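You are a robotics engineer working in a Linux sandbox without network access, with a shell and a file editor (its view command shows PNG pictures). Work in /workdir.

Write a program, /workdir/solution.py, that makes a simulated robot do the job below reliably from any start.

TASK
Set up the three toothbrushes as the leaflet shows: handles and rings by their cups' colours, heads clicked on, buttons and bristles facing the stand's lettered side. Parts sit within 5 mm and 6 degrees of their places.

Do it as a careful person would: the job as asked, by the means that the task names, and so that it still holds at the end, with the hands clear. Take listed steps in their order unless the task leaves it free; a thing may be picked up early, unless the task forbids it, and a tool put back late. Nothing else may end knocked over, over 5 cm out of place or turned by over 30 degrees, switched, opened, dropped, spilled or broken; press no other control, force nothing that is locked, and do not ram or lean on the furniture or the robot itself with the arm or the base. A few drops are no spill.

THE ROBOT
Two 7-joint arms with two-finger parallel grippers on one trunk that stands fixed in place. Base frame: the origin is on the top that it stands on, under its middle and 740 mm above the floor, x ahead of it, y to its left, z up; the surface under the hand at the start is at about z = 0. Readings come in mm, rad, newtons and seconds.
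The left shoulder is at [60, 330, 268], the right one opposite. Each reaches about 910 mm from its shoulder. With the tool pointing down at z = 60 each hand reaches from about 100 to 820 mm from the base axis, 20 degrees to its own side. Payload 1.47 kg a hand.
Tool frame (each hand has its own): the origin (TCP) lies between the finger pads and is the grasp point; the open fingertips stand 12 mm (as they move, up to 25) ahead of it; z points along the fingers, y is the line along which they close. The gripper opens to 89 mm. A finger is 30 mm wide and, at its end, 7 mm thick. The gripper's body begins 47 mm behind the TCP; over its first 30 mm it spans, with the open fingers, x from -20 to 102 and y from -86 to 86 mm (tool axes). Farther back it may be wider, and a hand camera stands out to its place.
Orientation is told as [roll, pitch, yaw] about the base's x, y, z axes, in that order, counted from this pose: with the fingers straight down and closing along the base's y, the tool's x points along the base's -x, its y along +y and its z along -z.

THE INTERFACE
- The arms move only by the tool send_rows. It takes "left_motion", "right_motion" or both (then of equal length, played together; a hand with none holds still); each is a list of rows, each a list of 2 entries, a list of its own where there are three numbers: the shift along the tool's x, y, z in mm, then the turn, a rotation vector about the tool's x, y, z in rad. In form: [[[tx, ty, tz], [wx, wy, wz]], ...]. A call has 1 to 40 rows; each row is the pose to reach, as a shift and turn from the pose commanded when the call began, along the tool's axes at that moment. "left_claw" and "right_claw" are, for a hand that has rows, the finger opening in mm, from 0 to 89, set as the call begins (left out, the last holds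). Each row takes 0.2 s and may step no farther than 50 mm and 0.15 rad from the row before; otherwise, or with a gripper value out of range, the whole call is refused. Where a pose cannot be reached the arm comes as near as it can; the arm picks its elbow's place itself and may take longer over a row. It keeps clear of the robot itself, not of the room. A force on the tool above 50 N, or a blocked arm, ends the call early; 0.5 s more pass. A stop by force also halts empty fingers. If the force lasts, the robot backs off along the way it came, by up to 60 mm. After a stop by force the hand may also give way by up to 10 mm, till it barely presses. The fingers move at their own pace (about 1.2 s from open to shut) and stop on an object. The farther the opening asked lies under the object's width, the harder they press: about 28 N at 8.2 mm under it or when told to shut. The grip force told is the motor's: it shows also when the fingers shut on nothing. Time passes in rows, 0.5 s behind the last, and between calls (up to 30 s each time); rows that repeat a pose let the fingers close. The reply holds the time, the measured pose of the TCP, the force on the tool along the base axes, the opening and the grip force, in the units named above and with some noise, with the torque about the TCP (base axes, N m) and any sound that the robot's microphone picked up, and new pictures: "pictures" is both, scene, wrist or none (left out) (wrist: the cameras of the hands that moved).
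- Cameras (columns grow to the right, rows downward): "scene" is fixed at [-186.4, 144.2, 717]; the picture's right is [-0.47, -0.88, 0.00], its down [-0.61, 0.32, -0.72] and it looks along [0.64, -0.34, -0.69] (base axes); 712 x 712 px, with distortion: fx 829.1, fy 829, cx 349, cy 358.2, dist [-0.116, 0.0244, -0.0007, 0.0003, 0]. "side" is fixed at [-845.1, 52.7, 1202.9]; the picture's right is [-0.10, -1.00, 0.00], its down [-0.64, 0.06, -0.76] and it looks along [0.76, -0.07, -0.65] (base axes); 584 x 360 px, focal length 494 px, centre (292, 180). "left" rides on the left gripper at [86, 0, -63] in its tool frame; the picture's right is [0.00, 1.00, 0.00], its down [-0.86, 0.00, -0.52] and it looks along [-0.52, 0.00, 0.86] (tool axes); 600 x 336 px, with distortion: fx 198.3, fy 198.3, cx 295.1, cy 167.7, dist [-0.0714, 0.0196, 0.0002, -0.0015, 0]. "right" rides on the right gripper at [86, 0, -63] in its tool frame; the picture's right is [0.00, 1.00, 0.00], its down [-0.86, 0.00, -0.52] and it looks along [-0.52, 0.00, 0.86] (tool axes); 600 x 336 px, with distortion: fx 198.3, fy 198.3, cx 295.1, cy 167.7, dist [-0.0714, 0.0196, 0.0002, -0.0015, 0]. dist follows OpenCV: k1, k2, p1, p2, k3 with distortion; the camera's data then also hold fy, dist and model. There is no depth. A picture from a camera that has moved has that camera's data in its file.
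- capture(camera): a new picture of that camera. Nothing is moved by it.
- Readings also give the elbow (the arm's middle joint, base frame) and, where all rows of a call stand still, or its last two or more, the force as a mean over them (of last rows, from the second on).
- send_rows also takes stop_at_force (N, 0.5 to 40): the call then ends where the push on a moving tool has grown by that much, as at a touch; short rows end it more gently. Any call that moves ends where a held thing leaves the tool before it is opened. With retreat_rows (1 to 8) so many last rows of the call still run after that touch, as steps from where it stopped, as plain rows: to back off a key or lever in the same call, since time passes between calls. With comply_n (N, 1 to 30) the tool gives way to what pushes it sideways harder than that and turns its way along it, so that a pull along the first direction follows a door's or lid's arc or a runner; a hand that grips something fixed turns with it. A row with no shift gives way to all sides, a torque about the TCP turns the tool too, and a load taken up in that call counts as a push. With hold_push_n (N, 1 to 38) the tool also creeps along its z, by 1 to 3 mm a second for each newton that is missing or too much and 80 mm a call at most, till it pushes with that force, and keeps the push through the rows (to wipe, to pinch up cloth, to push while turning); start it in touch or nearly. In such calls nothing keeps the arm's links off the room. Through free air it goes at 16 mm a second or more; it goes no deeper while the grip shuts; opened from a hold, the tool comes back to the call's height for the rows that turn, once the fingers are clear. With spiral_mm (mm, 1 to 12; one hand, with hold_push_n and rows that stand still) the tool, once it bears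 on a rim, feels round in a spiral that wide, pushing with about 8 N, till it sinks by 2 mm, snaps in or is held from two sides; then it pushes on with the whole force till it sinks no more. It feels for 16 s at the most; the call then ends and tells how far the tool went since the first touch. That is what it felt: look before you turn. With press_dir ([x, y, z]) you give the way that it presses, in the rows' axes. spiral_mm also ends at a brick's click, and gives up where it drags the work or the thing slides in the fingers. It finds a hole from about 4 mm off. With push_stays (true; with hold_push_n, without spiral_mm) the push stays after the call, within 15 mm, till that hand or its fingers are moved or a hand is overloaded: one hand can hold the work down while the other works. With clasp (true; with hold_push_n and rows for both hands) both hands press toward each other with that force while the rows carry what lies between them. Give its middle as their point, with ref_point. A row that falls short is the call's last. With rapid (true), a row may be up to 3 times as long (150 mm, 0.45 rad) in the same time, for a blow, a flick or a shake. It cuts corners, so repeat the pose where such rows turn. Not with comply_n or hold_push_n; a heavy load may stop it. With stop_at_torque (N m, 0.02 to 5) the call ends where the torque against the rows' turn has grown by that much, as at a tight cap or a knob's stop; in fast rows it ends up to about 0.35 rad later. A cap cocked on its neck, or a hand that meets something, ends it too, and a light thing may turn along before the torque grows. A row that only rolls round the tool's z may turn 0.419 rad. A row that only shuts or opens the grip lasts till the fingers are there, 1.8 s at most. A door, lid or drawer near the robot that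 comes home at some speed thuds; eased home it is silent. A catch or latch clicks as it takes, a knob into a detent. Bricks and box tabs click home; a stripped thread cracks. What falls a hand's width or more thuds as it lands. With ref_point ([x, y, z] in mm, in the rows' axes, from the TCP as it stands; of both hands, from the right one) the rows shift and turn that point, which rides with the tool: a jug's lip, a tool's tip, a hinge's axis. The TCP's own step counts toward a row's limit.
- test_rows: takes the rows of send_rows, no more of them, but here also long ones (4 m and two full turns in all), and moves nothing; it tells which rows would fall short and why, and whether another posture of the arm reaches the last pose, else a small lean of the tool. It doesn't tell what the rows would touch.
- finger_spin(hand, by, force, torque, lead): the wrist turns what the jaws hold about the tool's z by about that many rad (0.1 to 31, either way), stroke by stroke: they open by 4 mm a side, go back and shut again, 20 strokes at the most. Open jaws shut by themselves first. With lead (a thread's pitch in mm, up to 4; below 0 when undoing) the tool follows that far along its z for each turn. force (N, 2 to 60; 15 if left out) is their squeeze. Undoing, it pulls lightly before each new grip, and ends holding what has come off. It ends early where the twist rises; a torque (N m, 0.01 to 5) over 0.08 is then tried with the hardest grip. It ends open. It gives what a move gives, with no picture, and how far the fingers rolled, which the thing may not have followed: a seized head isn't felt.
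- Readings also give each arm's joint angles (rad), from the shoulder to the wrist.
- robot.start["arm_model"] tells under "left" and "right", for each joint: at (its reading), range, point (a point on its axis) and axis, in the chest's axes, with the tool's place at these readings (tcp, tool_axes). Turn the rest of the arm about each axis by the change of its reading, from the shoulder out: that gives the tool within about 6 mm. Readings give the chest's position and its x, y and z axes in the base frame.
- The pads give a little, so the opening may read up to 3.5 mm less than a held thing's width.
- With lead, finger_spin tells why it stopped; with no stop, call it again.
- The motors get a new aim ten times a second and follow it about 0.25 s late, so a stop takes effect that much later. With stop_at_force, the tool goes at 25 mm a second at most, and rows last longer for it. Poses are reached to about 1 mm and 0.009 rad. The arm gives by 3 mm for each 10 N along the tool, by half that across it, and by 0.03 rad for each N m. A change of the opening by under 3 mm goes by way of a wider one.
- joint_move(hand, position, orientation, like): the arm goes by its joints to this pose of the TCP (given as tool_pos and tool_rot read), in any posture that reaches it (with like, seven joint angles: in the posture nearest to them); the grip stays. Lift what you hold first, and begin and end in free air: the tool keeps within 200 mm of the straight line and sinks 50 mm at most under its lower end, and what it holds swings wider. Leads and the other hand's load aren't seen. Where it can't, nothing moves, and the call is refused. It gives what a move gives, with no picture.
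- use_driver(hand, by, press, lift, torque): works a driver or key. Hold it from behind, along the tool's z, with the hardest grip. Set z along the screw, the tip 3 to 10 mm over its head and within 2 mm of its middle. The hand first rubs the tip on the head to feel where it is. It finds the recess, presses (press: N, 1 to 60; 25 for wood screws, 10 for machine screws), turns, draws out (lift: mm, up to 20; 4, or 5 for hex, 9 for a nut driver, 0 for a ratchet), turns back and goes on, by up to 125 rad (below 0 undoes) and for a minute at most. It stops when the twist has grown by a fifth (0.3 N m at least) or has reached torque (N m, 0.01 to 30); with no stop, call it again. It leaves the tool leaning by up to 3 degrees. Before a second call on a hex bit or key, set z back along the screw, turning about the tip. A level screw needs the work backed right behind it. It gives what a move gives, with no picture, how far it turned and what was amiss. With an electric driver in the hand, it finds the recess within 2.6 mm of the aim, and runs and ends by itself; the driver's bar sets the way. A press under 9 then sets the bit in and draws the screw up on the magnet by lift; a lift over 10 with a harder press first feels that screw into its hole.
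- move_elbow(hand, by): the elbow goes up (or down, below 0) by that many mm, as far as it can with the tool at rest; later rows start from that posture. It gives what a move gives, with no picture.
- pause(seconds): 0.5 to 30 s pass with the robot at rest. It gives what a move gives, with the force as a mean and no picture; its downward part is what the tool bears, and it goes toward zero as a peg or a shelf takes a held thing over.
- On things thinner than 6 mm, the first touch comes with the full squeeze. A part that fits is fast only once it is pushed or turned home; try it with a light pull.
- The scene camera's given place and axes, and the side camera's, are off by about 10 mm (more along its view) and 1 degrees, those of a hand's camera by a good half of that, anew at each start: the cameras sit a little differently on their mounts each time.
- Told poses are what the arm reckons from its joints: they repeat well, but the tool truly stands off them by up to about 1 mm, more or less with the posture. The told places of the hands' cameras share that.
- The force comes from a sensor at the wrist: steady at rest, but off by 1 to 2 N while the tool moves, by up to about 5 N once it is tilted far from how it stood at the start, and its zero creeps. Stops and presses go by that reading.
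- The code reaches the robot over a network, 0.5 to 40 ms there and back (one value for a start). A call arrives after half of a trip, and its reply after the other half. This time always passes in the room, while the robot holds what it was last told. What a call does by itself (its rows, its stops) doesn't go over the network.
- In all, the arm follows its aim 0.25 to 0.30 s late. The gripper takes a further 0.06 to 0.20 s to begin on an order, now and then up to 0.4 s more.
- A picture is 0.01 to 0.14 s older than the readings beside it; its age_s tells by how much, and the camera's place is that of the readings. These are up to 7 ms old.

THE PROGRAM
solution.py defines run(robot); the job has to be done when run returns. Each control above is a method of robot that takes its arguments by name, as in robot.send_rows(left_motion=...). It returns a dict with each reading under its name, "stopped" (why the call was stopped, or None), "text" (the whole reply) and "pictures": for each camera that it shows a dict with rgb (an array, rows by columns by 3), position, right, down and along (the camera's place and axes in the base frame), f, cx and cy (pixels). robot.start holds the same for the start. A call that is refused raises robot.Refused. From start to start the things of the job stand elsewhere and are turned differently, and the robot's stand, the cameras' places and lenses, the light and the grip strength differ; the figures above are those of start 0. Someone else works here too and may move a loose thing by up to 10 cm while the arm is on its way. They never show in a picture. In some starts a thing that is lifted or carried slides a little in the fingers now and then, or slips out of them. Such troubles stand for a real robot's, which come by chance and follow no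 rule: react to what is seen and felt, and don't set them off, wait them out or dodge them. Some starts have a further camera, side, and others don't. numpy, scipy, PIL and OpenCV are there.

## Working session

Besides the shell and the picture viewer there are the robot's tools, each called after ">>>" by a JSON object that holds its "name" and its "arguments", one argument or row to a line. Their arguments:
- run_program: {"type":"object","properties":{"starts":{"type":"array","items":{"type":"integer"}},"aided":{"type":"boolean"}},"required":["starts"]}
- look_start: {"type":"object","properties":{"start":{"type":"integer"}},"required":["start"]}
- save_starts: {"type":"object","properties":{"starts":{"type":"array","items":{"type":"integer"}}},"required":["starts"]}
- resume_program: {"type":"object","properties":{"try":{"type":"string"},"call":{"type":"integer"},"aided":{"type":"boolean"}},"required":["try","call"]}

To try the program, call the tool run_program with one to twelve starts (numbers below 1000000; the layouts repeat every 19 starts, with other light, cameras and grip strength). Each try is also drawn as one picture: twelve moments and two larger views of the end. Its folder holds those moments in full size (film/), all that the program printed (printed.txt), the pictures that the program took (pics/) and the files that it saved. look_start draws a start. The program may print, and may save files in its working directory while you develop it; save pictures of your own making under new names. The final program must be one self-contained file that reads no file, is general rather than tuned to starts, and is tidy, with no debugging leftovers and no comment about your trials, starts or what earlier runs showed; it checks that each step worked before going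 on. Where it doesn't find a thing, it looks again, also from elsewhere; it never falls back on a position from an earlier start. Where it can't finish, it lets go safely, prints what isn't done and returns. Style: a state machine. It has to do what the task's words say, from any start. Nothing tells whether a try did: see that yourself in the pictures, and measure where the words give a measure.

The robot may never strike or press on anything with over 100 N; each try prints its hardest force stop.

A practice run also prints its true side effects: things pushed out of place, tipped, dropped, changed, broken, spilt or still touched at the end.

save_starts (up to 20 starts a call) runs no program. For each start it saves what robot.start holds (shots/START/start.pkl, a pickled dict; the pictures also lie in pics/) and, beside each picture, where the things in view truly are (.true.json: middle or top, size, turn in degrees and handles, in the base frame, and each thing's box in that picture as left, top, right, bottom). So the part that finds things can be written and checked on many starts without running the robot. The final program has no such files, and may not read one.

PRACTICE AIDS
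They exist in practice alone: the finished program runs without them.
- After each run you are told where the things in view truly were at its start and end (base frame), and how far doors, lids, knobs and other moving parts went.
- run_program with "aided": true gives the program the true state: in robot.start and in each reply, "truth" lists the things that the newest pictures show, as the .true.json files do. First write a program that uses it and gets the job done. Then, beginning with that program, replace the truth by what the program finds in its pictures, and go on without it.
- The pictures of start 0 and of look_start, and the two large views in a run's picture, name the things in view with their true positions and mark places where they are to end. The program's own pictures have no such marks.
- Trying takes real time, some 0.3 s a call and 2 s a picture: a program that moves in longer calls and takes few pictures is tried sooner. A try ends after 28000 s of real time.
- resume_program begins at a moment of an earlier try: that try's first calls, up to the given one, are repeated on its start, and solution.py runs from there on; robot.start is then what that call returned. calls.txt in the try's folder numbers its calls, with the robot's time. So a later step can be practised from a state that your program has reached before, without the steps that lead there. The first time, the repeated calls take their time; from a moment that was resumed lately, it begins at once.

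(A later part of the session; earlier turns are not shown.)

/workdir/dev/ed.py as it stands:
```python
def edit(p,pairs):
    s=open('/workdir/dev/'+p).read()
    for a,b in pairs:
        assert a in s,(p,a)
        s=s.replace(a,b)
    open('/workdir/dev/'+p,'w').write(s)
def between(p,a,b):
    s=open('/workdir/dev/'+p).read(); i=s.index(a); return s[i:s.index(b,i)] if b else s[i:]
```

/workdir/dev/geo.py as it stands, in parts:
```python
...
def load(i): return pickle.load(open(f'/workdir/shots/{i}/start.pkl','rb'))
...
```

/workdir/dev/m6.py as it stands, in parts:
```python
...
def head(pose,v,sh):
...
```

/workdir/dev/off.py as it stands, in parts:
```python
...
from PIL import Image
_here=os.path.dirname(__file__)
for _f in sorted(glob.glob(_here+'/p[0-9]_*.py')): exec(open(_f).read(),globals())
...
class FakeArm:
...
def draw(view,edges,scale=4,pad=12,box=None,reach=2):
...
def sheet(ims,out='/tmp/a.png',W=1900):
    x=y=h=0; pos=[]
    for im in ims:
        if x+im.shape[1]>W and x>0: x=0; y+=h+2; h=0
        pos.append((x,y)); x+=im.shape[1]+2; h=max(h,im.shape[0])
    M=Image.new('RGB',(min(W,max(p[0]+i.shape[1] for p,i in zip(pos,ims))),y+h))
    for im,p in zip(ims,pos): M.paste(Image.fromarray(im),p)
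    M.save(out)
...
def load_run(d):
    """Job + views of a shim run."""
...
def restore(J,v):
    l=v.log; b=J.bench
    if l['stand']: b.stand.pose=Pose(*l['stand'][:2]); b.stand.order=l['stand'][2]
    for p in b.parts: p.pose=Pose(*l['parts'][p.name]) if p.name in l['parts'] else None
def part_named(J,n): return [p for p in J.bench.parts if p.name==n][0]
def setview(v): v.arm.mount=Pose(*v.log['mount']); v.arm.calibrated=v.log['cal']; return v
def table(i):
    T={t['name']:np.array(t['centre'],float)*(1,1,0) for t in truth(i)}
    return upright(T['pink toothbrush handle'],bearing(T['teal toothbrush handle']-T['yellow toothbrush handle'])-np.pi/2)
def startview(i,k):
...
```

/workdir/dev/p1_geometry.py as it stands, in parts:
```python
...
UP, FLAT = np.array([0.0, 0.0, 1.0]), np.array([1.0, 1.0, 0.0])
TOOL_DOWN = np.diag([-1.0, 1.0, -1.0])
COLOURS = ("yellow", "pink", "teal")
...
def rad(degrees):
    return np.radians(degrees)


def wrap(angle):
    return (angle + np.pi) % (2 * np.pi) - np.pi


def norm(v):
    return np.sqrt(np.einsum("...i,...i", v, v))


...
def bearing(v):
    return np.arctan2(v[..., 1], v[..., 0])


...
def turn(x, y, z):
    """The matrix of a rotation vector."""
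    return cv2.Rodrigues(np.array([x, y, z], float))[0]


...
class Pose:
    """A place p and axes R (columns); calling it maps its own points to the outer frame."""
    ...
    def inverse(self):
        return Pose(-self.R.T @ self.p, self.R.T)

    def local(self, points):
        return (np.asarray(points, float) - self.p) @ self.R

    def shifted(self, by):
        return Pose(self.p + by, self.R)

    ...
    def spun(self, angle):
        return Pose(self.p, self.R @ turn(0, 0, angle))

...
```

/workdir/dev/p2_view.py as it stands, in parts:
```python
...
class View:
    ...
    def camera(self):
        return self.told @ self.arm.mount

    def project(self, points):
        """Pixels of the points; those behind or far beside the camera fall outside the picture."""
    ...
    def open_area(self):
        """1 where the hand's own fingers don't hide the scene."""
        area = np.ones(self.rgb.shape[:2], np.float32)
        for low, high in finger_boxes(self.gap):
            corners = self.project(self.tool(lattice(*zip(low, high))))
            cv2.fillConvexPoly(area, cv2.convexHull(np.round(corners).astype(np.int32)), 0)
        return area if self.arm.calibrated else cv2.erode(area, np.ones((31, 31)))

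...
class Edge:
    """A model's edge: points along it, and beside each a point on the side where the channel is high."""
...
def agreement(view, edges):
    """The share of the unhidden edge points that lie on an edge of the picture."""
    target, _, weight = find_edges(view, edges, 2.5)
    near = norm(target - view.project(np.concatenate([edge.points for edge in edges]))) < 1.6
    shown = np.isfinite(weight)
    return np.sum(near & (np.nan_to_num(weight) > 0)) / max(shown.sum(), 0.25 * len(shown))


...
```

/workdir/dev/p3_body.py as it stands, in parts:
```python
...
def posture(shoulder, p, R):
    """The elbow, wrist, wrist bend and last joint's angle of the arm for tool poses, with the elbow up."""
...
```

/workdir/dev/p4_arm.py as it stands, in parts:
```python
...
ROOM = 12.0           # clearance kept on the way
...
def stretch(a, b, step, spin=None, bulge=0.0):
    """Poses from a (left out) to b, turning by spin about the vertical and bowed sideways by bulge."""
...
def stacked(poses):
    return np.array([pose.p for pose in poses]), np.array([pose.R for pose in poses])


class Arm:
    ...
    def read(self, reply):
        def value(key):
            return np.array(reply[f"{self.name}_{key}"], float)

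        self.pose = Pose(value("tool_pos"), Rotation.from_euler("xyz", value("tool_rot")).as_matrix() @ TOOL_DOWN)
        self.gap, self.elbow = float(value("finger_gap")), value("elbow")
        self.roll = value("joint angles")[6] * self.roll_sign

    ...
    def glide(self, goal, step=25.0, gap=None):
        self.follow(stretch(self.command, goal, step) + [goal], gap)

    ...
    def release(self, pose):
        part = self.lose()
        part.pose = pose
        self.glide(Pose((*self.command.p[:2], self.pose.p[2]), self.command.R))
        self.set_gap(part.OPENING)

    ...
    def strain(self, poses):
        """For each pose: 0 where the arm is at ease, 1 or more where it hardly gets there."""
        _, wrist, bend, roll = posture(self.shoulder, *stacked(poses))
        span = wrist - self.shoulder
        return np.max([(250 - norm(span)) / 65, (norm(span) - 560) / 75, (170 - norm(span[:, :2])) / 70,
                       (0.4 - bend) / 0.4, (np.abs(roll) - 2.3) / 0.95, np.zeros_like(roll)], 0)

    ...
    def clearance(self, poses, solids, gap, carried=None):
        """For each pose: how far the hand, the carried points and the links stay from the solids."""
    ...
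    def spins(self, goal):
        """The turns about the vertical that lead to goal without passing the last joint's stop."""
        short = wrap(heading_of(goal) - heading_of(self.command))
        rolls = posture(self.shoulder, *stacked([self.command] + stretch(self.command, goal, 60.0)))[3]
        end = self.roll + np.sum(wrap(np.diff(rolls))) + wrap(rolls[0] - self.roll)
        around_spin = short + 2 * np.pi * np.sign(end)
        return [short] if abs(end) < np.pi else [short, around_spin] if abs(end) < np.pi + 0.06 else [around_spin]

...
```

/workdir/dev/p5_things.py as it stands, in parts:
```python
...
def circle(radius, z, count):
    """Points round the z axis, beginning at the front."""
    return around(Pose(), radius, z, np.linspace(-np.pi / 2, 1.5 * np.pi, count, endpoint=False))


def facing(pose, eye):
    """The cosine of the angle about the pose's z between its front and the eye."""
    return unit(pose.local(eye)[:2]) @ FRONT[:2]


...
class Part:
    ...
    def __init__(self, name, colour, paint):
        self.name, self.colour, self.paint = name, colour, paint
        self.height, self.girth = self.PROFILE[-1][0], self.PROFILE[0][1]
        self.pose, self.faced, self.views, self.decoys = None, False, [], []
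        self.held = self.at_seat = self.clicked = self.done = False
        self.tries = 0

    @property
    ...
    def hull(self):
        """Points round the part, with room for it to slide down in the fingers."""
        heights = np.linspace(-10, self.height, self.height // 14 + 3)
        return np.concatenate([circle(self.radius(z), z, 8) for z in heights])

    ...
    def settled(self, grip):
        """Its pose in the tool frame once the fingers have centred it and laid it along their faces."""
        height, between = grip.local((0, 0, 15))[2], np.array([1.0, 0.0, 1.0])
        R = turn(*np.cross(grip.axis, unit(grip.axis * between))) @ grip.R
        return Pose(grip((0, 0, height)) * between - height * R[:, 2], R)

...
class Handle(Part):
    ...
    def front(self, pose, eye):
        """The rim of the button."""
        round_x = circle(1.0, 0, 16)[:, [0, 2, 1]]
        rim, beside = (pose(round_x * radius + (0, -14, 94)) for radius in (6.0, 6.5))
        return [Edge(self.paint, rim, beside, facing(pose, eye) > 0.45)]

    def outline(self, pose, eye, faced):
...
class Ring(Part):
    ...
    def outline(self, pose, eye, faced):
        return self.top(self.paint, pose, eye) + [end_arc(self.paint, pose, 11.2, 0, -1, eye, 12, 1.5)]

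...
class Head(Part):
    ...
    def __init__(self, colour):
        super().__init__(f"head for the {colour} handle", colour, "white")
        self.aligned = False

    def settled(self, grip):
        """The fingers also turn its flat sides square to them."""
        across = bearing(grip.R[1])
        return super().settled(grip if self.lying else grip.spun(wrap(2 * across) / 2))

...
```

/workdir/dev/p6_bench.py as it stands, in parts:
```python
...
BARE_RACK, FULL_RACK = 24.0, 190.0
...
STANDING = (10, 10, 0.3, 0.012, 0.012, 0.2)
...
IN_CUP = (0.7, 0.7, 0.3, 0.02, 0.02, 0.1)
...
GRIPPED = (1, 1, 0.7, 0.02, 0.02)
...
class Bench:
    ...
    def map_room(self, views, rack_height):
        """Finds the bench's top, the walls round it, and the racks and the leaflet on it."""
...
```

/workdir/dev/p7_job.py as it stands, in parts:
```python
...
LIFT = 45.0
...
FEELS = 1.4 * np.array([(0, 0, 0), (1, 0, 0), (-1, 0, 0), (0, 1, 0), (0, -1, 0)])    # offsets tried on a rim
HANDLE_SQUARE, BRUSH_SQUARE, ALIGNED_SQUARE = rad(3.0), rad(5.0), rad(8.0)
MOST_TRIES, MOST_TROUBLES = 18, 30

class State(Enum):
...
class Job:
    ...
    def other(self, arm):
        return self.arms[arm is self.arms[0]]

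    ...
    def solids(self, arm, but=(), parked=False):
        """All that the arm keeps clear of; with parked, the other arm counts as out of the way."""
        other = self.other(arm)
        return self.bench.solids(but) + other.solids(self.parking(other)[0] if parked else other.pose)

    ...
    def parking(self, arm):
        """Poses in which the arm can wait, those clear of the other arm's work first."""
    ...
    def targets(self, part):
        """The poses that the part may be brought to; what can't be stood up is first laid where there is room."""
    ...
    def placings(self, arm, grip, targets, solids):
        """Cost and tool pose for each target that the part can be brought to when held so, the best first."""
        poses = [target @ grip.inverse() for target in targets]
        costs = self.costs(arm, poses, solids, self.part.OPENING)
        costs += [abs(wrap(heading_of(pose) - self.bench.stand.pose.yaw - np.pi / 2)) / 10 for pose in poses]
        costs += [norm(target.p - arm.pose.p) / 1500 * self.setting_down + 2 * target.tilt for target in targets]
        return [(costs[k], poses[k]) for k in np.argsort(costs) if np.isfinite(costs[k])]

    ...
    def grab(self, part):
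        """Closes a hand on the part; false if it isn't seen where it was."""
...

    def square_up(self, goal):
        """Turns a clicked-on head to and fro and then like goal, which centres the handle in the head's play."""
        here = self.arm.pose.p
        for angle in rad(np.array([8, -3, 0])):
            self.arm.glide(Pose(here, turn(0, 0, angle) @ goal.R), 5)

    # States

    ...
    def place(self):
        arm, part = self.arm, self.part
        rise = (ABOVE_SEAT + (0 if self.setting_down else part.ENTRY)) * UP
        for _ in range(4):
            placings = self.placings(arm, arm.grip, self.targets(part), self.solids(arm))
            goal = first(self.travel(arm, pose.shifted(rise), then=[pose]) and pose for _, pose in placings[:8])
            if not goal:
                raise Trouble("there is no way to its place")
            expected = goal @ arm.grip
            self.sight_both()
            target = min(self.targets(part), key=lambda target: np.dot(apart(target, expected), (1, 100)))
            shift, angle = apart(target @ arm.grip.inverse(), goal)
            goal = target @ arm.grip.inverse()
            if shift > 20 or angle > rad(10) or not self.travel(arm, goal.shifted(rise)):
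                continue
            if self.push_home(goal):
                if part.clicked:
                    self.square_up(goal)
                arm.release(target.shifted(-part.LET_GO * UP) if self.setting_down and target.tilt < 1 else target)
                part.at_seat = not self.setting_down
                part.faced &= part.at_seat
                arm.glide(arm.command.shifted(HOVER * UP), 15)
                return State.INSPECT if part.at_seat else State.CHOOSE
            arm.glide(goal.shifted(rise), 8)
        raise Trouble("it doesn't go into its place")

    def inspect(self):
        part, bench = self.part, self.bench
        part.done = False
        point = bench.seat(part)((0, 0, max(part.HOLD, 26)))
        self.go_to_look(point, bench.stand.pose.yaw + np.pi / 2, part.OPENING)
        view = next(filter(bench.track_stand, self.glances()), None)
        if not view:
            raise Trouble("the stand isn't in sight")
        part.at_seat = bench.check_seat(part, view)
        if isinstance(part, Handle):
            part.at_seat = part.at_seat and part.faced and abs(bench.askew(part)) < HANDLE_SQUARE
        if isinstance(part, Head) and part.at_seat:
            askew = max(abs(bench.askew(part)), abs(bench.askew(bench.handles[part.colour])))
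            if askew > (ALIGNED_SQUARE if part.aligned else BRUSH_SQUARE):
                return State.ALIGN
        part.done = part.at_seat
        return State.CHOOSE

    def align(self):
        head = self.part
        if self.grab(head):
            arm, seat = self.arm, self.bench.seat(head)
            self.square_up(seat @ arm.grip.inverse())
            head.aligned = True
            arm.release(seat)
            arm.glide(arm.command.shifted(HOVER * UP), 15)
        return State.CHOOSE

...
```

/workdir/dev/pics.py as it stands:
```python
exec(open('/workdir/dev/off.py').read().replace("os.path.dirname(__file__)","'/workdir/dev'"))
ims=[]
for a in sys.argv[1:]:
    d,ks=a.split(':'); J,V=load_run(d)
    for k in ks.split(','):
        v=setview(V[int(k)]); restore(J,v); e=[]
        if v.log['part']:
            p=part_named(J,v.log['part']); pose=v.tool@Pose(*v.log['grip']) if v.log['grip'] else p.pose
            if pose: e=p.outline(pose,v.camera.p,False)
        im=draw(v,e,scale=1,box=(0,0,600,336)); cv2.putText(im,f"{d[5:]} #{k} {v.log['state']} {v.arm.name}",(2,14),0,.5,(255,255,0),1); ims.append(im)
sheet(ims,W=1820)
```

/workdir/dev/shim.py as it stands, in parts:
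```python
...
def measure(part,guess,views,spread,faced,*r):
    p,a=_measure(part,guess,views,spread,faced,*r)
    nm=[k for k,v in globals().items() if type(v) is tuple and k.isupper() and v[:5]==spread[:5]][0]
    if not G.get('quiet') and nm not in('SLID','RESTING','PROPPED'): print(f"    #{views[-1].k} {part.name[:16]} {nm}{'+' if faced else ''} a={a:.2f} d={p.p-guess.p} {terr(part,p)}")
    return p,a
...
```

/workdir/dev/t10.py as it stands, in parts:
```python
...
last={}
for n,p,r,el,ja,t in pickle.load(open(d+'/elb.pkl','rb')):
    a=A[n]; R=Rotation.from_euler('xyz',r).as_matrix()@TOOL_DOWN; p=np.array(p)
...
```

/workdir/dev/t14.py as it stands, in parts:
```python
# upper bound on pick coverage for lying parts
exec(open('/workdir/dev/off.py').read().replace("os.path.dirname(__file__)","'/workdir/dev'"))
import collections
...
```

```bash
cd /workdir && grep -E 'teal handle (GRIPPED|IN_CUP|STANDING)\+' runs/023_start11/printed.txt | head -9; python3 - <<'E'
exec(open('/workdir/dev/off.py').read().replace("os.path.dirname(__file__)","'/workdir/dev'"))
J,V=load_run('runs/023_start11')
ims=[]
h=part_named(J,'teal handle')
for v in V:
    l=v.log
    if l['part']=='teal handle' and l['state'] in('place','inspect','pick') and len(ims)<6:
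        setview(v); restore(J,v)
        if l['grip']: g=v.tool@Pose(*l['grip']); h.held=True; sp=(*GRIPPED,.05)
        else: g=h.pose; h.held=False; sp=IN_CUP if l['state']=='inspect' else STANDING
        p,a=measure(h,g,[v],sp,True,125 if h.held else 0)
        E=h.outline(p,v.camera.p,True)
        c=v.project(p((0,-14,94)))
        im=draw(v,E,scale=7,box=(int(c[0])-42,max(0,int(c[1])-45),int(c[0])+42,int(c[1])+45)); cv2.putText(im,f"#{v.k} {l['state']}",(5,15),0,.5,(255,255,0)); ims.append(im)
sheet(ims)
E
```

```text
    #22 teal handle STANDING+ a=0.96 d=[ 0.2  0.1 -0. ] err [0.4 0.5 0. ] yaw -0.2 tilt 0.3/0
    #23 teal handle STANDING+ a=0.94 d=[-0.1  0.2 -0. ] err [0.7 0.3 0. ] yaw 1.7 tilt 0.0/0
    #24 teal handle GRIPPED+ a=0.78 d=[-0.6  0.7  0.1] err [-0.4  0.7 -0.5] yaw 2.4 tilt 0.6/1
    #25 teal handle IN_CUP+ a=1.00 d=[-0.   0.1 -0.1] err [ 0.5  0.3 -0.1] yaw -0.4 tilt 0.3/0
    #26 teal handle STANDING+ a=0.88 d=[-0.4  0.2 -0. ] err [ 0.3  0.1 -0.2] yaw 1.7 tilt 0.4/0
    #27 teal handle GRIPPED+ a=0.77 d=[-0.2  0.3  0.1] err [0.3 0.5 0.2] yaw 7.3 tilt 0.6/1
    #28 teal handle IN_CUP+ a=1.00 d=[ 0.  -0.  -0.1] err [ 0.2  0.4 -0.1] yaw 0.9 tilt 0.3/0
    #29 teal handle STANDING+ a=0.88 d=[-0.   0.3 -0. ] err [ 0.6  0.6 -0.2] yaw 2.0 tilt 0.5/0
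    #30 teal handle GRIPPED+ a=0.80 d=[ 0.2 -0.   0.1] err [ 0.1  1.4 -0. ] yaw 3.9 tilt 0.5/1
```

View /tmp/a.png

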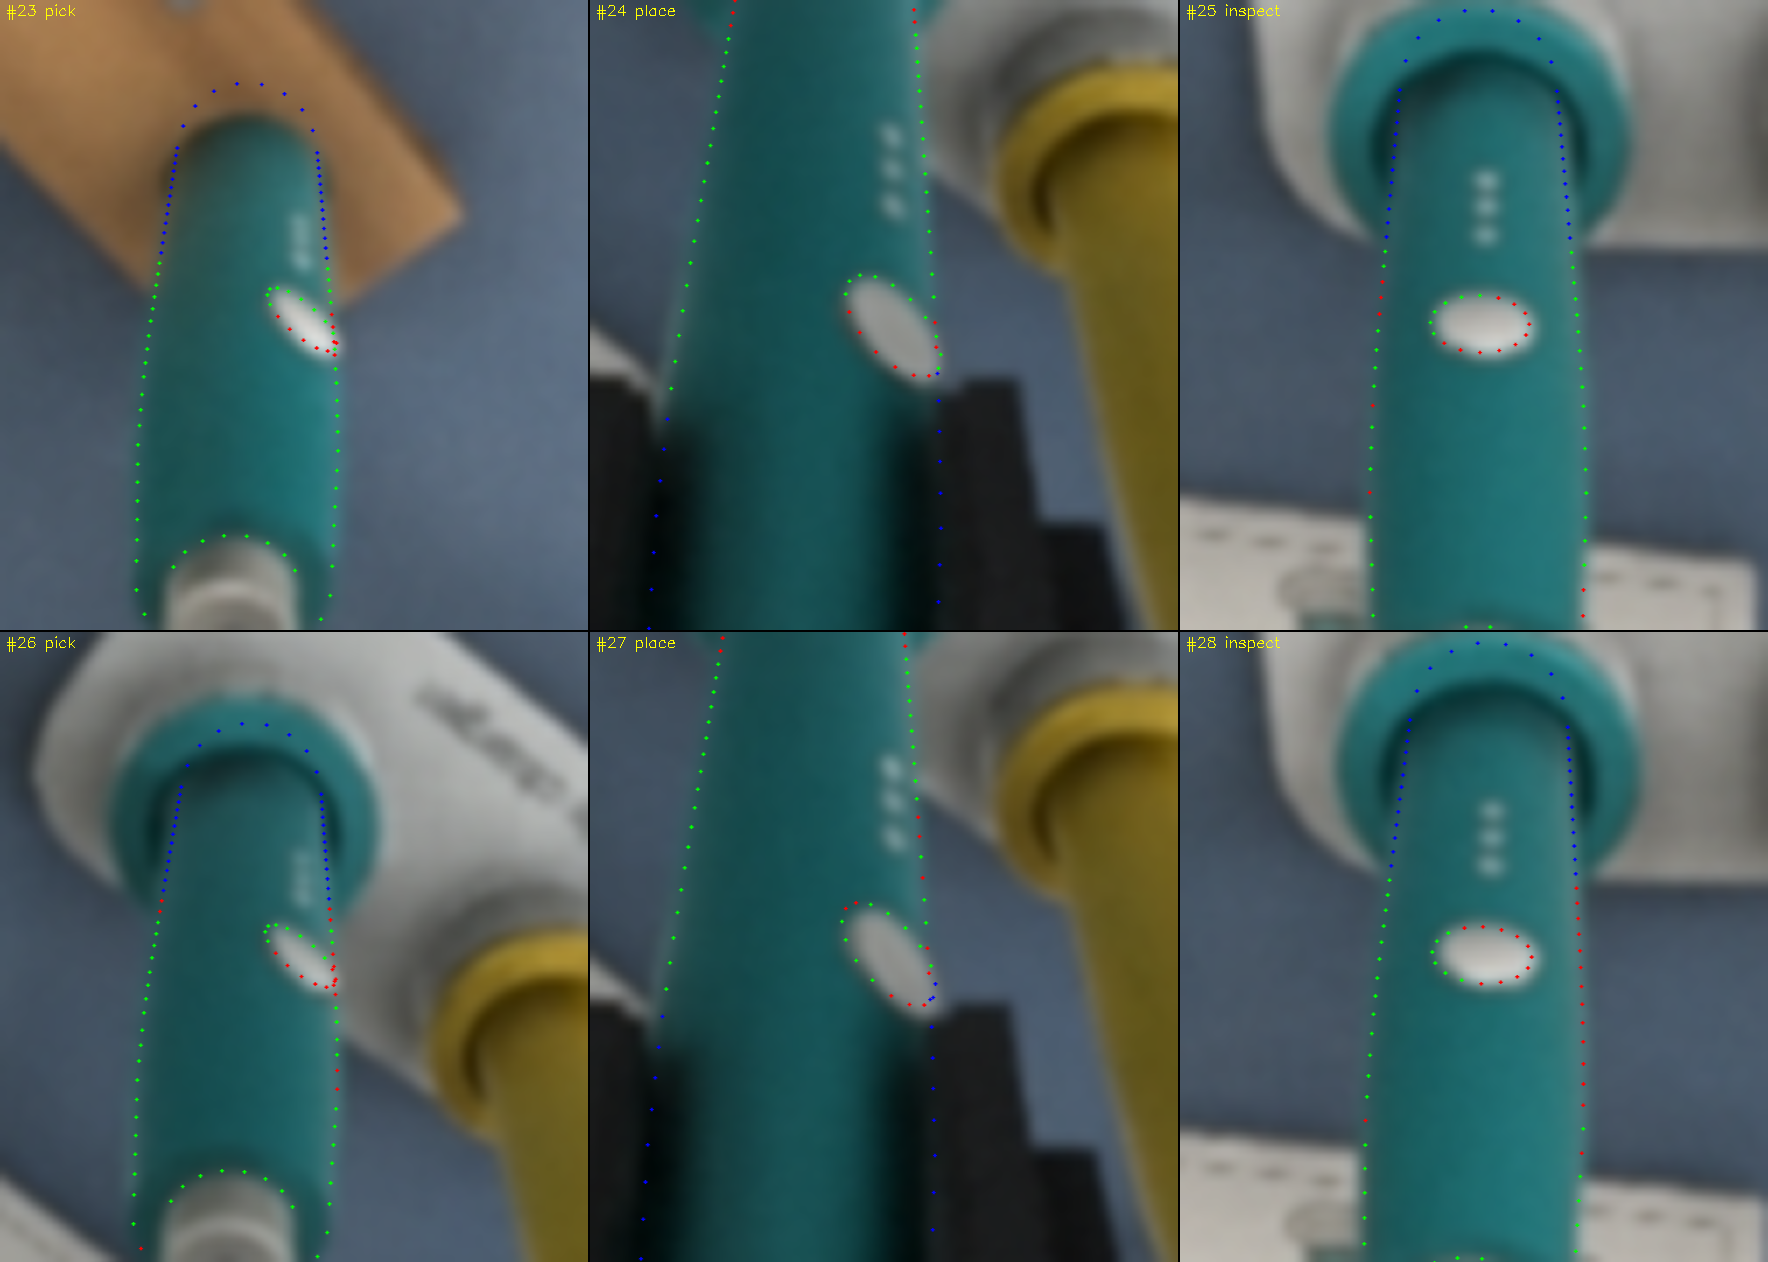

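```bash
cd /workdir && cat > dev/t14.py <<'E'
# dataset of handle views with truth
exec(open('/workdir/dev/off.py').read().replace("os.path.dirname(__file__)","'/workdir/dev'"))
def dataset(runs):
    out=[]
    for d in runs:
        J,V=load_run(d)
        for v in V:
            l=v.log
            if not l['part'] or l['state'] not in('locate','pick','place','inspect'): continue
            c=[c for c in COLOURS if c in l['part']][0]; h=Handle(c)
            T={t['name']:t for t in (l['truth'] or [])}.get(c+' toothbrush handle')
            if not T or T['tilt']>3: continue
            own=l['part']==h.name
            if not own and l['state'] not in('place','inspect'): continue
            a=FakeArm(); a.mount=Pose(*l['mount']); a.calibrated=True; v.arm=a
            if own and l['grip']: g=v.tool@Pose(*l['grip']); h.held=True; sp=(*GRIPPED,.05); pv=125; kind='G'
            elif h.name in l['parts']:
                g=Pose(*l['parts'][h.name]); pv=0; kind='S' if l['state'] in('locate','pick') else 'I' if own else 'J'; sp=STANDING if kind=='S' else IN_CUP
                h.ringed=l['part'].startswith('head') or ('ring' in l['part'] and l['state']=='inspect')
            else: continue
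            if norm(g((0,0,83))-T['centre'])>6: continue
            g=g.spun(wrap(rad(T['yaw'])-g.yaw))
            e=g.local(v.camera.p); ang=np.degrees(wrap(bearing(e)+np.pi/2))
            if abs(ang)>62: continue
            area=v.open_area(); v.open_area=(lambda a=area:a); v.hsv=None
            out.append((h,g,v,sp,pv,kind,ang,T['yaw']))
    return out
def evaluate(D,label):
    rng=np.random.default_rng(0); R=[]
    for h,g,v,sp,pv,kind,ang,ty in D:
        p,a=measure(h,g.spun(rad(rng.normal()*1.5)),[v],sp,True,pv)
        R.append((np.degrees(wrap(p.yaw-rad(ty))),ang,'SGIJ'.index(kind),COLOURS.index(h.colour),agreement(v,h.front(p,v.camera.p))))
    R=np.array(R); s=label+f" all {R[:,0].mean():+.2f}/{np.sqrt((R[:,0]**2).mean()):.2f} max {np.abs(R[:,0]).max():.1f} agree {R[:,4].mean():.2f} min {np.sort(R[:,4])[3]:.2f} |"
    for k in range(4):
        for nm,m in (('f',np.abs(R[:,1])<15),('o',np.abs(R[:,1])>=15)):
            m=m&(R[:,2]==k)
            if m.sum()>2: s+=f" {'SGIJ'[k]}{nm}{m.sum()} {R[m,0].mean():+.1f}/{R[m,0].std():.1f}"
    print(s,flush=True); return R
def variant(ch,r,y,z):
    def front(self,pose,eye):
        round_x=circle(1.0,0,16)[:,[0,2,1]]
        rim,beside=(pose(round_x*radius+(0,y,z)) for radius in (r,r+(.5 if ch=='p' else -.5)))
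        return [Edge(self.paint if ch=='p' else ch,rim,beside,facing(pose,eye)>.45)]
    Handle.front=front
E
cat > /tmp/x.py <<'E'
exec(open('/workdir/dev/t14.py').read())
D=dataset([f'runs/023_start{i}' for i in (6,8,9,11,12,13,15,16,17)]); print(len(D))
evaluate(D,'base')
for a in [('p',6.6,-14,94),('white',6,-14,94),('white',5.6,-14,94),('white',6,-14.6,94),('white',6,-13.5,94),('white',6,-14,95)]:
    variant(*a); evaluate(D,str(a))
E
python3 /tmp/x.py
```

```text
280
base all +0.69/1.58 max 5.8 agree 0.93 min 0.69 | Sf12 +0.9/1.3 So55 +1.5/2.0 Go41 +0.7/1.1 If36 +0.2/0.9 Io6 +1.5/0.7 Jf85 +0.3/1.1 Jo44 +0.5/1.3
('p', 6.6, -14, 94) all +0.30/1.15 max 4.8 agree 0.95 min 0.69 | Sf12 +0.6/0.9 So55 +0.6/1.3 Go41 +0.5/0.9 If36 +0.1/0.7 Io6 +0.7/0.6 Jf85 +0.1/1.0 Jo44 +0.1/1.4
('white', 6, -14, 94) all +0.19/1.07 max 4.3 agree 1.00 min 0.94 | Sf12 +0.6/0.9 So55 +0.5/1.3 Go41 +0.4/0.7 If36 +0.1/0.8 Io6 +0.6/0.7 Jf85 +0.0/0.9 Jo44 -0.1/1.3
('white', 5.6, -14, 94) all +0.43/1.23 max 5.3 agree 1.00 min 0.88 | Sf12 +0.9/1.0 So55 +0.9/1.4 Go41 +0.6/0.9 If36 +0.2/0.8 Io6 +1.1/0.6 Jf85 +0.2/1.0 Jo44 +0.2/1.3
('white', 6, -14.6, 94) all +0.35/1.22 max 4.5 agree 1.00 min 0.86 | Sf12 +0.7/0.9 So55 +0.9/1.6 Go41 +0.5/0.8 If36 +0.0/0.7 Io6 +0.9/0.6 Jf85 +0.0/1.0 Jo44 +0.2/1.2
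('white', 6, -13.5, 94) all +0.05/1.06 max 4.0 agree 1.00 min 0.94 | Sf12 +0.5/0.9 So55 +0.1/1.3 Go41 +0.3/0.8 If36 +0.0/0.8 Io6 +0.2/0.6 Jf85 -0.0/0.9 Jo44 -0.2/1.3
('white', 6, -14, 95) all +0.23/1.19 max 4.6 agree 1.00 min 0.93 | Sf12 +0.4/1.0 So55 +0.4/1.6 Go41 +0.7/1.1 If36 +0.1/0.8 Io6 +0.5/0.8 Jf85 +0.0/0.9 Jo44 +0.0/1.2
```

```bash
cd /workdir && cat > /tmp/x.py <<'E'
exec(open('/workdir/dev/t14.py').read())
D=dataset([f'runs/023_start{i}' for i in (6,8,9,10,11,12,13,14,15,16,17)]); print(len(D))
for a in [('white',6,-13.7,94),('white',6.3,-13.7,94),('white',6.3,-13.7,93.3),('white',6.6,-14,93.5)]:
    variant(*a); R=evaluate(D,str(a))
variant('white',6.3,-13.7,94);R=evaluate(D,'')
for k in np.argsort(-np.abs(R[:,0]))[:14]: print(R[k],D[k][2].path[5:],D[k][2].k, round(norm(D[k][2].camera.p-D[k][1]((0,0,94)))), D[k][1].local(D[k][2].camera.p))
for c in range(3): print(COLOURS[c],R[R[:,3]==c,0].mean(),R[R[:,3]==c,0].std())
E
python3 /tmp/x.py
```

```text
334
('white', 6, -13.7, 94) all +0.07/1.00 max 4.2 agree 1.00 min 1.00 | Sf13 +0.5/0.9 So66 +0.1/1.3 Go47 +0.2/0.8 If42 +0.0/0.8 Io6 +0.5/0.6 Jf108 +0.1/0.9 Jo51 -0.2/1.1
('white', 6.3, -13.7, 94) all -0.13/1.04 max 3.9 agree 1.00 min 0.94 | Sf13 +0.3/0.9 So66 -0.2/1.3 Go47 -0.1/1.0 If42 -0.0/0.8 Io6 -0.0/0.7 Jf108 -0.1/0.9 Jo51 -0.4/1.1
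('white', 6.3, -13.7, 93.3) all -0.14/1.04 max 3.9 agree 1.00 min 0.93 | Sf13 +0.4/0.9 So66 -0.2/1.3 Go47 -0.3/1.0 If42 -0.0/0.8 Io6 +0.0/0.7 Jf108 -0.1/0.9 Jo51 -0.4/1.2
('white', 6.6, -14, 93.5) all -0.22/1.07 max 3.5 agree 0.98 min 0.81 | Sf13 +0.1/0.9 So66 -0.3/1.3 Go47 -0.3/1.1 If42 -0.1/0.9 Io6 -0.2/0.7 Jf108 -0.2/1.0 Jo51 -0.4/1.0
 all -0.13/1.04 max 3.9 agree 1.00 min 0.94 | Sf13 +0.3/0.9 So66 -0.2/1.3 Go47 -0.1/1.0 If42 -0.0/0.8 Io6 -0.0/0.7 Jf108 -0.1/0.9 Jo51 -0.4/1.1
[ 3.9  21.63  0.    0.    1.  ] 023_start6/pics/089_left 14 178 [ 29.2  -73.65 252.84]
[-3.41  5.06  3.    2.    1.  ] 023_start16/pics/473_left 51 259 [  8.03 -90.68 336.17]
[-3.03 37.47  0.    1.    1.  ] 023_start15/pics/148_left 19 193 [ 52.92 -69.03 266.68]
[-2.92 21.28  3.    0.    1.  ] 023_start15/pics/461_left 50 260 [ 32.51 -83.45 338.19]
[-2.78 39.22  0.    1.    1.  ] 023_start16/pics/165_left 23 193 [ 57.55 -70.5  264.2 ]
[ -2.69 -27.79   0.     1.     1.  ] 023_start9/pics/124_left 18 177 [-40.35 -76.56 248.67]
[ -2.64 -43.46   0.     2.     1.  ] 023_start8/pics/196_left 26 194 [-63.89 -67.41 264.1 ]
[2.62 5.07 2.   1.   1.  ] 023_start9/pics/153_left 21 177 [  7.54 -85.11 248.97]
[  2.39 -17.71   0.     0.     1.  ] 023_start12/pics/091_left 15 187 [-27.49 -86.08 258.25]
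[-2.25  2.8   3.    0.    1.  ] 023_start15/pics/348_right 37 180 [   5.14 -104.92  240.14]
[-2.2  21.67  3.    0.    1.  ] 023_start12/pics/490_right 54 256 [ 32.1  -80.78 335.02]
[ 2.18 19.9   3.    2.    1.  ] 023_start12/pics/298_right 33 190 [ 32.45 -89.64 258.04]
[  2.17 -18.74   3.     1.     1.  ] 023_start10/pics/243_right 30 191 [-26.45 -77.98 266.76]
[-2.13  5.11  3.    2.    1.  ] 023_start13/pics/489_right 57 257 [  7.7  -86.13 335.69]
yellow 0.0010990728512175292 1.098780699162298
pink -0.26247534320355587 1.1399615950807434
teal -0.12628697740621983 0.8637636909248736
```

```bash
cd /workdir && python3 - <<'E'
exec(open('/workdir/dev/ed.py').read())
edit('p5_things.py',[
("""        rim, beside = (pose(round_x * radius + (0, -14, 94)) for radius in (6.0, 6.5))
        return [Edge(self.paint, rim, beside, facing(pose, eye) > 0.45)]""",
"""        rim, beside = (pose(round_x * radius + (0, -13.7, 94)) for radius in (6.1, 5.6))
        return [Edge("white", rim, beside, facing(pose, eye) > 0.45)]"""),
("""        self.tries = 0
""","""        self.tries = self.corrections = 0
"""),
("""        self.aligned = False

""","""
"""),
])
edit('p7_job.py',[
("HANDLE_SQUARE, BRUSH_SQUARE, ALIGNED_SQUARE = rad(3.0), rad(5.0), rad(8.0)\n",
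 "HANDLE_SQUARE, BRUSH_SQUARE = rad(2.5), rad(4.5)     # a part that is turned farther is corrected\nEASING = rad(1.0)               # by so much more after each correction\n"),
('''    def square_up(self, goal):
        """Turns a clicked-on head to and fro and then like goal, which centres the handle in the head's play."""
        here = self.arm.pose.p
        for angle in rad(np.array([8, -3, 0])):
            self.arm.glide(Pose(here, turn(0, 0, angle) @ goal.R), 5)

''',''),
("""                if part.clicked:
                    self.square_up(goal)
""",""),
("""        if isinstance(part, Handle):
            part.at_seat = part.at_seat and part.faced and abs(bench.askew(part)) < HANDLE_SQUARE
        if isinstance(part, Head) and part.at_seat:
            askew = max(abs(bench.askew(part)), abs(bench.askew(bench.handles[part.colour])))
            if askew > (ALIGNED_SQUARE if part.aligned else BRUSH_SQUARE):
                return State.ALIGN
""","""        if part.at_seat and not isinstance(part, Ring):
            askew = max(abs(bench.askew(part)), abs(bench.askew(bench.handles[part.colour])))
            askew -= EASING * min(part.corrections, 3)
            if isinstance(part, Head) and askew > BRUSH_SQUARE:
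                return State.ALIGN
            if isinstance(part, Handle) and (askew > HANDLE_SQUARE or not part.faced):
                part.at_seat = False
                part.corrections += 1
"""),
("""        head = self.part
        if self.grab(head):
            arm, seat = self.arm, self.bench.seat(head)
            self.square_up(seat @ arm.grip.inverse())
            head.aligned = True
            arm.release(seat)
""","""        head, bench = self.part, self.bench
        askew = np.mean([bench.askew(head), bench.askew(bench.handles[head.colour])])
        head.corrections += 1
        if self.grab(head):
            arm = self.arm
            target = (arm.pose @ arm.grip).spun(-askew)
            arm.glide(target @ arm.grip.inverse(), 5)
            arm.release(target)
"""),
])
E
grep -n "class Head" -A18 dev/p5_things.py | tail -8; grep -v '^\.\.\.\.' runs/023_start5/printed.txt | cut -c1-200 | head -24
```

```text
238-    def __init__(self, colour):
239-        super().__init__(f"head for the {colour} handle", colour, "white")
240-
241-    def settled(self, grip):
242-        """The fingers also turn its flat sides square to them."""
243-        across = bearing(grip.R[1])
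244-        return super().settled(grip if self.lying else grip.spun(wrap(2 * across) / 2))
245-
[0s/0] survey 
[29s/53] calibrate 
    mount left [-2.  -0.2 -5.8] [-0.6  0.5  0.3]
    mount right [-1.8  6.8 -3.7] [ 0.5 -0.2 -0.1]
    stand [ 285.5 -102.5    0. ] 17.0 ('pink', 'yellow', 'teal')
    parts [171, 105, 5] [119, 152, 5] [75, 202, 5] [213, 36, 0] [203, -259, 0] [127, -169, 0] [452, -178, 12] [534, -261, 12] [495, -221, 12]
[76s/194] locate yellow handle
    #14 yellow handle STANDING a=1.00 d=[ 3.5 -5.3  0. ] err [-2.1 -0.1  0. ] yaw 25.0 tilt 0.6/0
    #14 yellow handle STANDING+ a=0.97 d=[-0.4  0.   0.1] err [-2.2 -0.   0.1] yaw 5.3 tilt 0.7/0
[116s/243] pick yellow handle
    hover right [-20.   0.] 130.0 roll -1.93 unreachable 0
    #15 yellow handle STANDING a=1.00 d=[-0.5  0.1  0.1] err [-2.5  0.2  0.1] yaw 5.3 tilt 0.8/0
    #15 yellow handle STANDING+ a=0.97 d=[-0.3 -0.2  0.1] err [-2.6  0.1  0.2] yaw 1.1 tilt 0.9/0
[130s/269] place yellow handle
place (yellow handle): there is no way to its place
[130s/271] recover yellow handle
[130s/276] place yellow handle
place (yellow handle): there is no way to its place
[130s/286] recover yellow handle
[130s/295] place yellow handle
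place (yellow handle): there is no way to its place
[130s/306] recover yellow handle
[130s/315] place yellow handle
place (yellow handle): there is no way to its place
```

View /workdir/runs/023_start5/film.png

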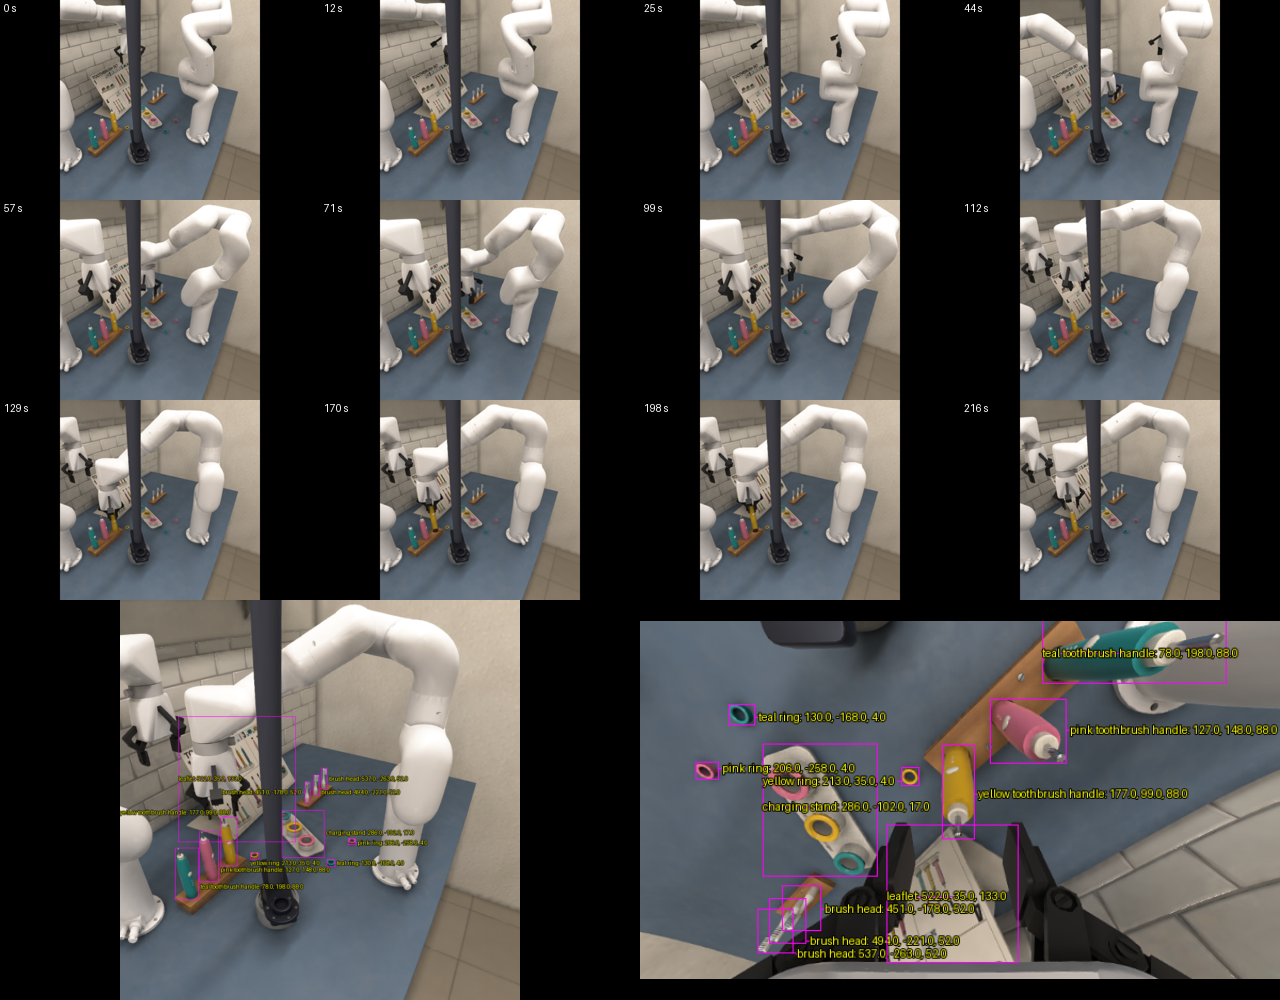

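```bash
cd /workdir && tail -32 runs/023_start5/calls.txt | tr '\n' ';' | cut -c1-700; cat > dev/t15.py <<'E'
# replay of the route search:  run time
exec(open('/workdir/dev/off.py').read().replace("os.path.dirname(__file__)","'/workdir/dev'"))
def state_at(d,t):
    J,V=load_run(d); E=pickle.load(open(d+'/elb.pkl','rb'))
    sv=[setview(v) for v in V if v.log['state'] in('survey','calibrate')]
    last=[v for v in V if v.log['time']<=t][-1]
    for v in V:
        if v.log['cal'] and v.log['time']<=t: setview(v)
    for a in J.arms: a.calibrated=True
    restore(J,last); J.bench.map_room(sv,BARE_RACK)
    for a in J.arms:
        e=[e for e in E if e[0]==a.name and e[5]<=t][-1]
        a.pose=a.command=Pose(e[1],Rotation.from_euler('xyz',e[2]).as_matrix()@TOOL_DOWN); a.roll=e[4][6]*a.roll_sign; a.gap=52
        if a.name==last.log['arm']: J.arm=a
    J.part=part_named(J,last.log['part']); return J,V,last
def why(arm,goal,solids,gap):
    start=arm.command; carried=arm.grip(arm.load.hull()) if arm.load else None
    print('ends',arm.clearance([start,goal],solids,gap,carried),'strain',arm.strain([start,goal]),'spins',np.degrees(arm.spins(goal)),'roll',arm.roll,posture(arm.shoulder,*stacked([start,goal]))[3])
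    for spin in arm.spins(goal):
      for height in (max(start.p[2],goal.p[2]),260,300,345):
        for bulge in (0,70,-70):
            over=[Pose((*p.p[:2],height),p.R) for p in (start,goal)]
            poses=stretch(start,over[0],30)+stretch(*over,30,spin,bulge)+stretch(over[1],goal,30)
            c=np.array([arm.clearance(poses,[s],gap,carried) for s in solids]); i,k=np.unravel_index(c.argmin(),c.shape)
            print(round(height),bulge,'strain',arm.strain(poses).max().round(2),'clear',c.min().round(1),i,type(solids[i]).__name__,getattr(solids[i],'name',''),k,len(poses))
E
cat > /tmp/x.py <<'E'
exec(open('/workdir/dev/t15.py').read())
J,V,v=state_at('runs/023_start5',131)
a=J.arm; p=J.part; print(a.pose.p,J.other(a).pose.p)
a.grip=p.settled(a.pose.shifted(-LIFT*UP).inverse()@p.pose); a.load=p; p.pose=None; a.gap=25
S=J.solids(a); pl=J.placings(a,a.grip,J.targets(p),S); print([c for c,_ in pl])
why(a,pl[0][1].shifted(42*UP),S,25)
print(len(S))
E
python3 /tmp/x.py
```

```text
74 107.8 s send_rows;75 109.9 s send_rows;76 112.1 s send_rows;77 114.3 s send_rows;78 115.7 s send_rows;79 116.4 s send_rows;80 116.8 s test_rows;81 117.9 s send_rows;82 117.9 s test_rows;83 120.1 s send_rows;84 121.0 s send_rows;85 121.8 s send_rows;86 121.9 s test_rows;87 123.0 s send_rows;88 126.4 s send_rows;89 128.8 s send_rows;90 130.3 s send_rows;91 134.4 s pause;92 141.4 s pause;93 148.7 s pause;94 155.8 s pause;95 162.7 s pause;96 169.8 s pause;97 176.9 s pause;98 184.0 s pause;99 191.0 s pause;100 198.1 s pause;101 205.2 s pause;102 211.4 s send_rows;103 212.3 s send_rows;104 214.5 s send_rows;105 216.2 s send_rows;
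[174.9  98.8 180.6] [313.3 237.1 299.7]
[np.float64(0.08624626581419889)]
ends [10.15  6.  ] strain [0.   0.21] spins [-278.32] roll -1.854 [-1.85  2.5 ]
181 0 strain 0.21 clear 6.0 13 Block  38 39
181 70 strain 0.21 clear -0.6 27 Rod  8 39
181 -70 strain 0.21 clear 6.0 13 Block  38 39
260 0 strain 0.21 clear 5.1 27 Rod  3 43
260 70 strain 0.21 clear -18.5 27 Rod  13 43
260 -70 strain 0.21 clear 6.0 13 Block  42 43
300 0 strain 0.21 clear 6.0 13 Block  44 45
300 70 strain 0.21 clear -30.2 27 Rod  14 45
300 -70 strain 0.21 clear 6.0 13 Block  44 45
345 0 strain 0.21 clear 6.0 13 Block  48 49
345 70 strain 0.21 clear -22.4 27 Rod  16 49
345 -70 strain 0.21 clear 6.0 13 Block  48 49
28
```

```bash
cd /workdir && cat >> /tmp/x.py <<'E'
arm=a; goal=pl[0][1].shifted(42*UP); start=a.command; carried=arm.grip(arm.load.hull())
ends=arm.clearance([start,goal],S,25,carried)
for height in (222,257,292,345):
  for bulge in (0,-70,-150):
    over=[Pose((*p.p[:2],height),p.R) for p in (start,goal)]
    poses=stretch(start,over[0],30)+stretch(*over,30,arm.spins(goal)[0],bulge)+stretch(over[1],goal,30); P=stacked(poses)[0]
    room=np.minimum(ROOM,np.minimum(ends[0]+norm(P-start.p)/10,ends[1]+norm(P-goal.p)/10)-2)
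    c=np.array([arm.clearance(poses,[s],25,carried) for s in S])-room; i,k=np.unravel_index(c.argmin(),c.shape)
    print(height,bulge,c.min().round(1),i,type(S[i]).__name__,getattr(S[i],'name',''),k,P[k])
o=J.other(a); p.pose=Pose((175,99,5))
print([q.p.round() for q in J.parking(o)[:8]])
for w in J.bench.walls: print(w.normals,w.offsets)
E
python3 /tmp/x.py | tail -19
```

```text
28
222 0 -6.4 27 Rod  2 [177.84  93.5  222.  ]
222 -70 -3.9 27 Rod  1 [174.9  98.8 222. ]
222 -150 -3.9 27 Rod  1 [174.9  98.8 222. ]
257 0 -7.0 27 Rod  3 [177.84  93.5  257.  ]
257 -70 -4.5 27 Rod  1 [174.9   98.8  231.53]
257 -150 -4.5 27 Rod  1 [174.9   98.8  231.53]
292 0 -6.1 27 Rod  4 [177.84  93.5  292.  ]
292 -70 -4.1 27 Rod  1 [174.9  98.8 236.3]
292 -150 -4.1 27 Rod  1 [174.9  98.8 236.3]
345 0 -4.2 27 Rod  1 [174.9  98.8 235.4]
345 -70 -4.2 27 Rod  1 [174.9  98.8 235.4]
345 -150 -4.2 27 Rod  1 [174.9  98.8 235.4]
[array([313., 237., 300.]), array([346., 165., 300.]), array([258., 258., 300.]), array([346., 165., 300.]), array([258., 258., 300.]), array([346., 165., 300.]), array([258., 258., 300.]), array([294., 195., 300.])]
[[-0.71 -0.71 -0.  ]] [-520.33]
[[-0.71 -0.71 -0.  ]
 [-0.5  -0.5  -0.71]] [-340.33 -735.62]
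[[ 0.71 -0.71 -0.  ]] [-489.72]
[[-0.71  0.71  0.  ]] [-981.87]
```

```bash
cd /workdir && grep -v '^\.\.\.\.' runs/023_start8/printed.txt | cut -c1-150 | grep -v 'a=0.00' | sed -n '1,6p;/ring/,$p' | sed -n '1,6p;36,100p'; python3 dev/pics.py runs/023_start8:36,37,38,43,51,77
```

```text
[0s/0] survey 
[28s/59] calibrate 
    mount left [ 3.7 -3.2 -6.9] [-0.1 -0.   0. ]
    mount right [-3.1  1.8  8.7] [0.3 0.4 0. ]
    stand [345.2 185.7   0. ] -179.0 ('pink', 'yellow', 'teal')
    parts [395, 346, 5] [394, 416, 5] [395, 485, 5] [235, 340, 0] [206, 80, 0] [150, 183, 0] [396, -104, 12] [396, -45, 12] [392, -167, 12]
    #37 teal ring STANDING a=0.57 d=[ 0.8 -5.7 -0. ] err [-0.5 -4.7 -0. ] tilt 0.1/0
    find [35, 36, 37] [333.9 282.1  11.5] err [182.9 100.1   7.5] tilt 90.6/0
[393s/655] locate teal ring
    find [38, 39, 40] [175.1  75.8  12.3] err [  24.1 -106.2    8.3] tilt 89.2/0
[407s/675] locate teal ring
    #43 teal ring LYING x1 a=0.57 at [170.3  79.7  11.5] err [  19.3 -102.3    7.5] tilt 90.6/0
    find [41, 42, 43] False
[420s/693] search teal ring
    find [44, 45, 46] False
    find [47, 48, 49] [329.4 140.6   7.9] err [178.4 -41.4   3.9] tilt 85.0/0
[459s/736] locate teal ring
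    #50 teal ring LYING x1 a=0.13 at [330.  141.4  11.5] err [179.  -40.6   7.5] tilt 90.0/0
    #51 teal ring LYING x1 a=0.57 at [332.4 143.3   5.1] err [181.4 -38.7   1.1] tilt 106.5/0
    #52 teal ring LYING x1 a=0.13 at [327.8 132.1  11.6] err [176.8 -49.9   7.6] tilt 90.0/0
    find [50, 51, 52] [167.1 110.7  11.5] err [ 16.1 -71.3   7.5] tilt 89.8/0
[469s/751] locate teal ring
    find [53, 54, 55] [476.8 266.3  13.4] err [325.8  84.3   9.4] tilt 93.2/0
[488s/774] locate teal ring
    find [56, 57, 58] False
[504s/791] search teal ring
    find [59, 60, 61] [191.2 137.   11.8] err [ 40.2 -45.    7.8] tilt 96.3/0
[522s/811] locate teal ring
    find [62, 63, 64] False
[542s/836] search teal ring
    find [] False
    find [] False
    find [] False
    find [] False
    find [] False
    find [65, 66, 67] [290.8 317.9  11.5] err [139.8 135.9   7.5] tilt 90.1/0
[567s/866] locate teal ring
    #70 teal ring LYING x1 a=0.60 at [308.8 319.1   9.6] err [157.8 137.1   5.6] tilt 91.2/0
    find [68, 69, 70] [ 59.8 241.3  11.5] err [-91.2  59.3   7.5] tilt 91.6/0
[583s/891] locate teal ring
locate (teal ring): no hand can look at it
[583s/892] recover teal ring
[590s/904] search teal ring
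    find [71, 72, 73] False
    find [] False
    find [] False
    find [] False
    find [] False
    find [] False
    find [] False
    find [74, 75, 76] [295.3 355.4  11.5] err [144.3 173.4   7.5] tilt 89.9/0
[637s/961] locate teal ring
locate (teal ring): the right hand fell short of its aim
[649s/975] recover teal ring
recover (teal ring): the right hand fell short of its aim
[655s/985] recover teal ring
[661s/994] locate teal ring
locate (teal ring): the right hand fell short of its aim
[666s/1002] recover teal ring
recover (teal ring): the right hand fell short of its aim
[672s/1012] recover teal ring
[678s/1020] locate teal ring
locate (teal ring): the right hand fell short of its aim
[684s/1028] recover teal ring
recover (teal ring): the right hand fell short of its aim
[690s/1037] recover teal ring
[696s/1046] locate teal ring
locate (teal ring): the right hand fell short of its aim
[701s/1053] recover teal ring
recover (teal ring): the right hand fell short of its aim
[707s/1064] recover teal ring
```

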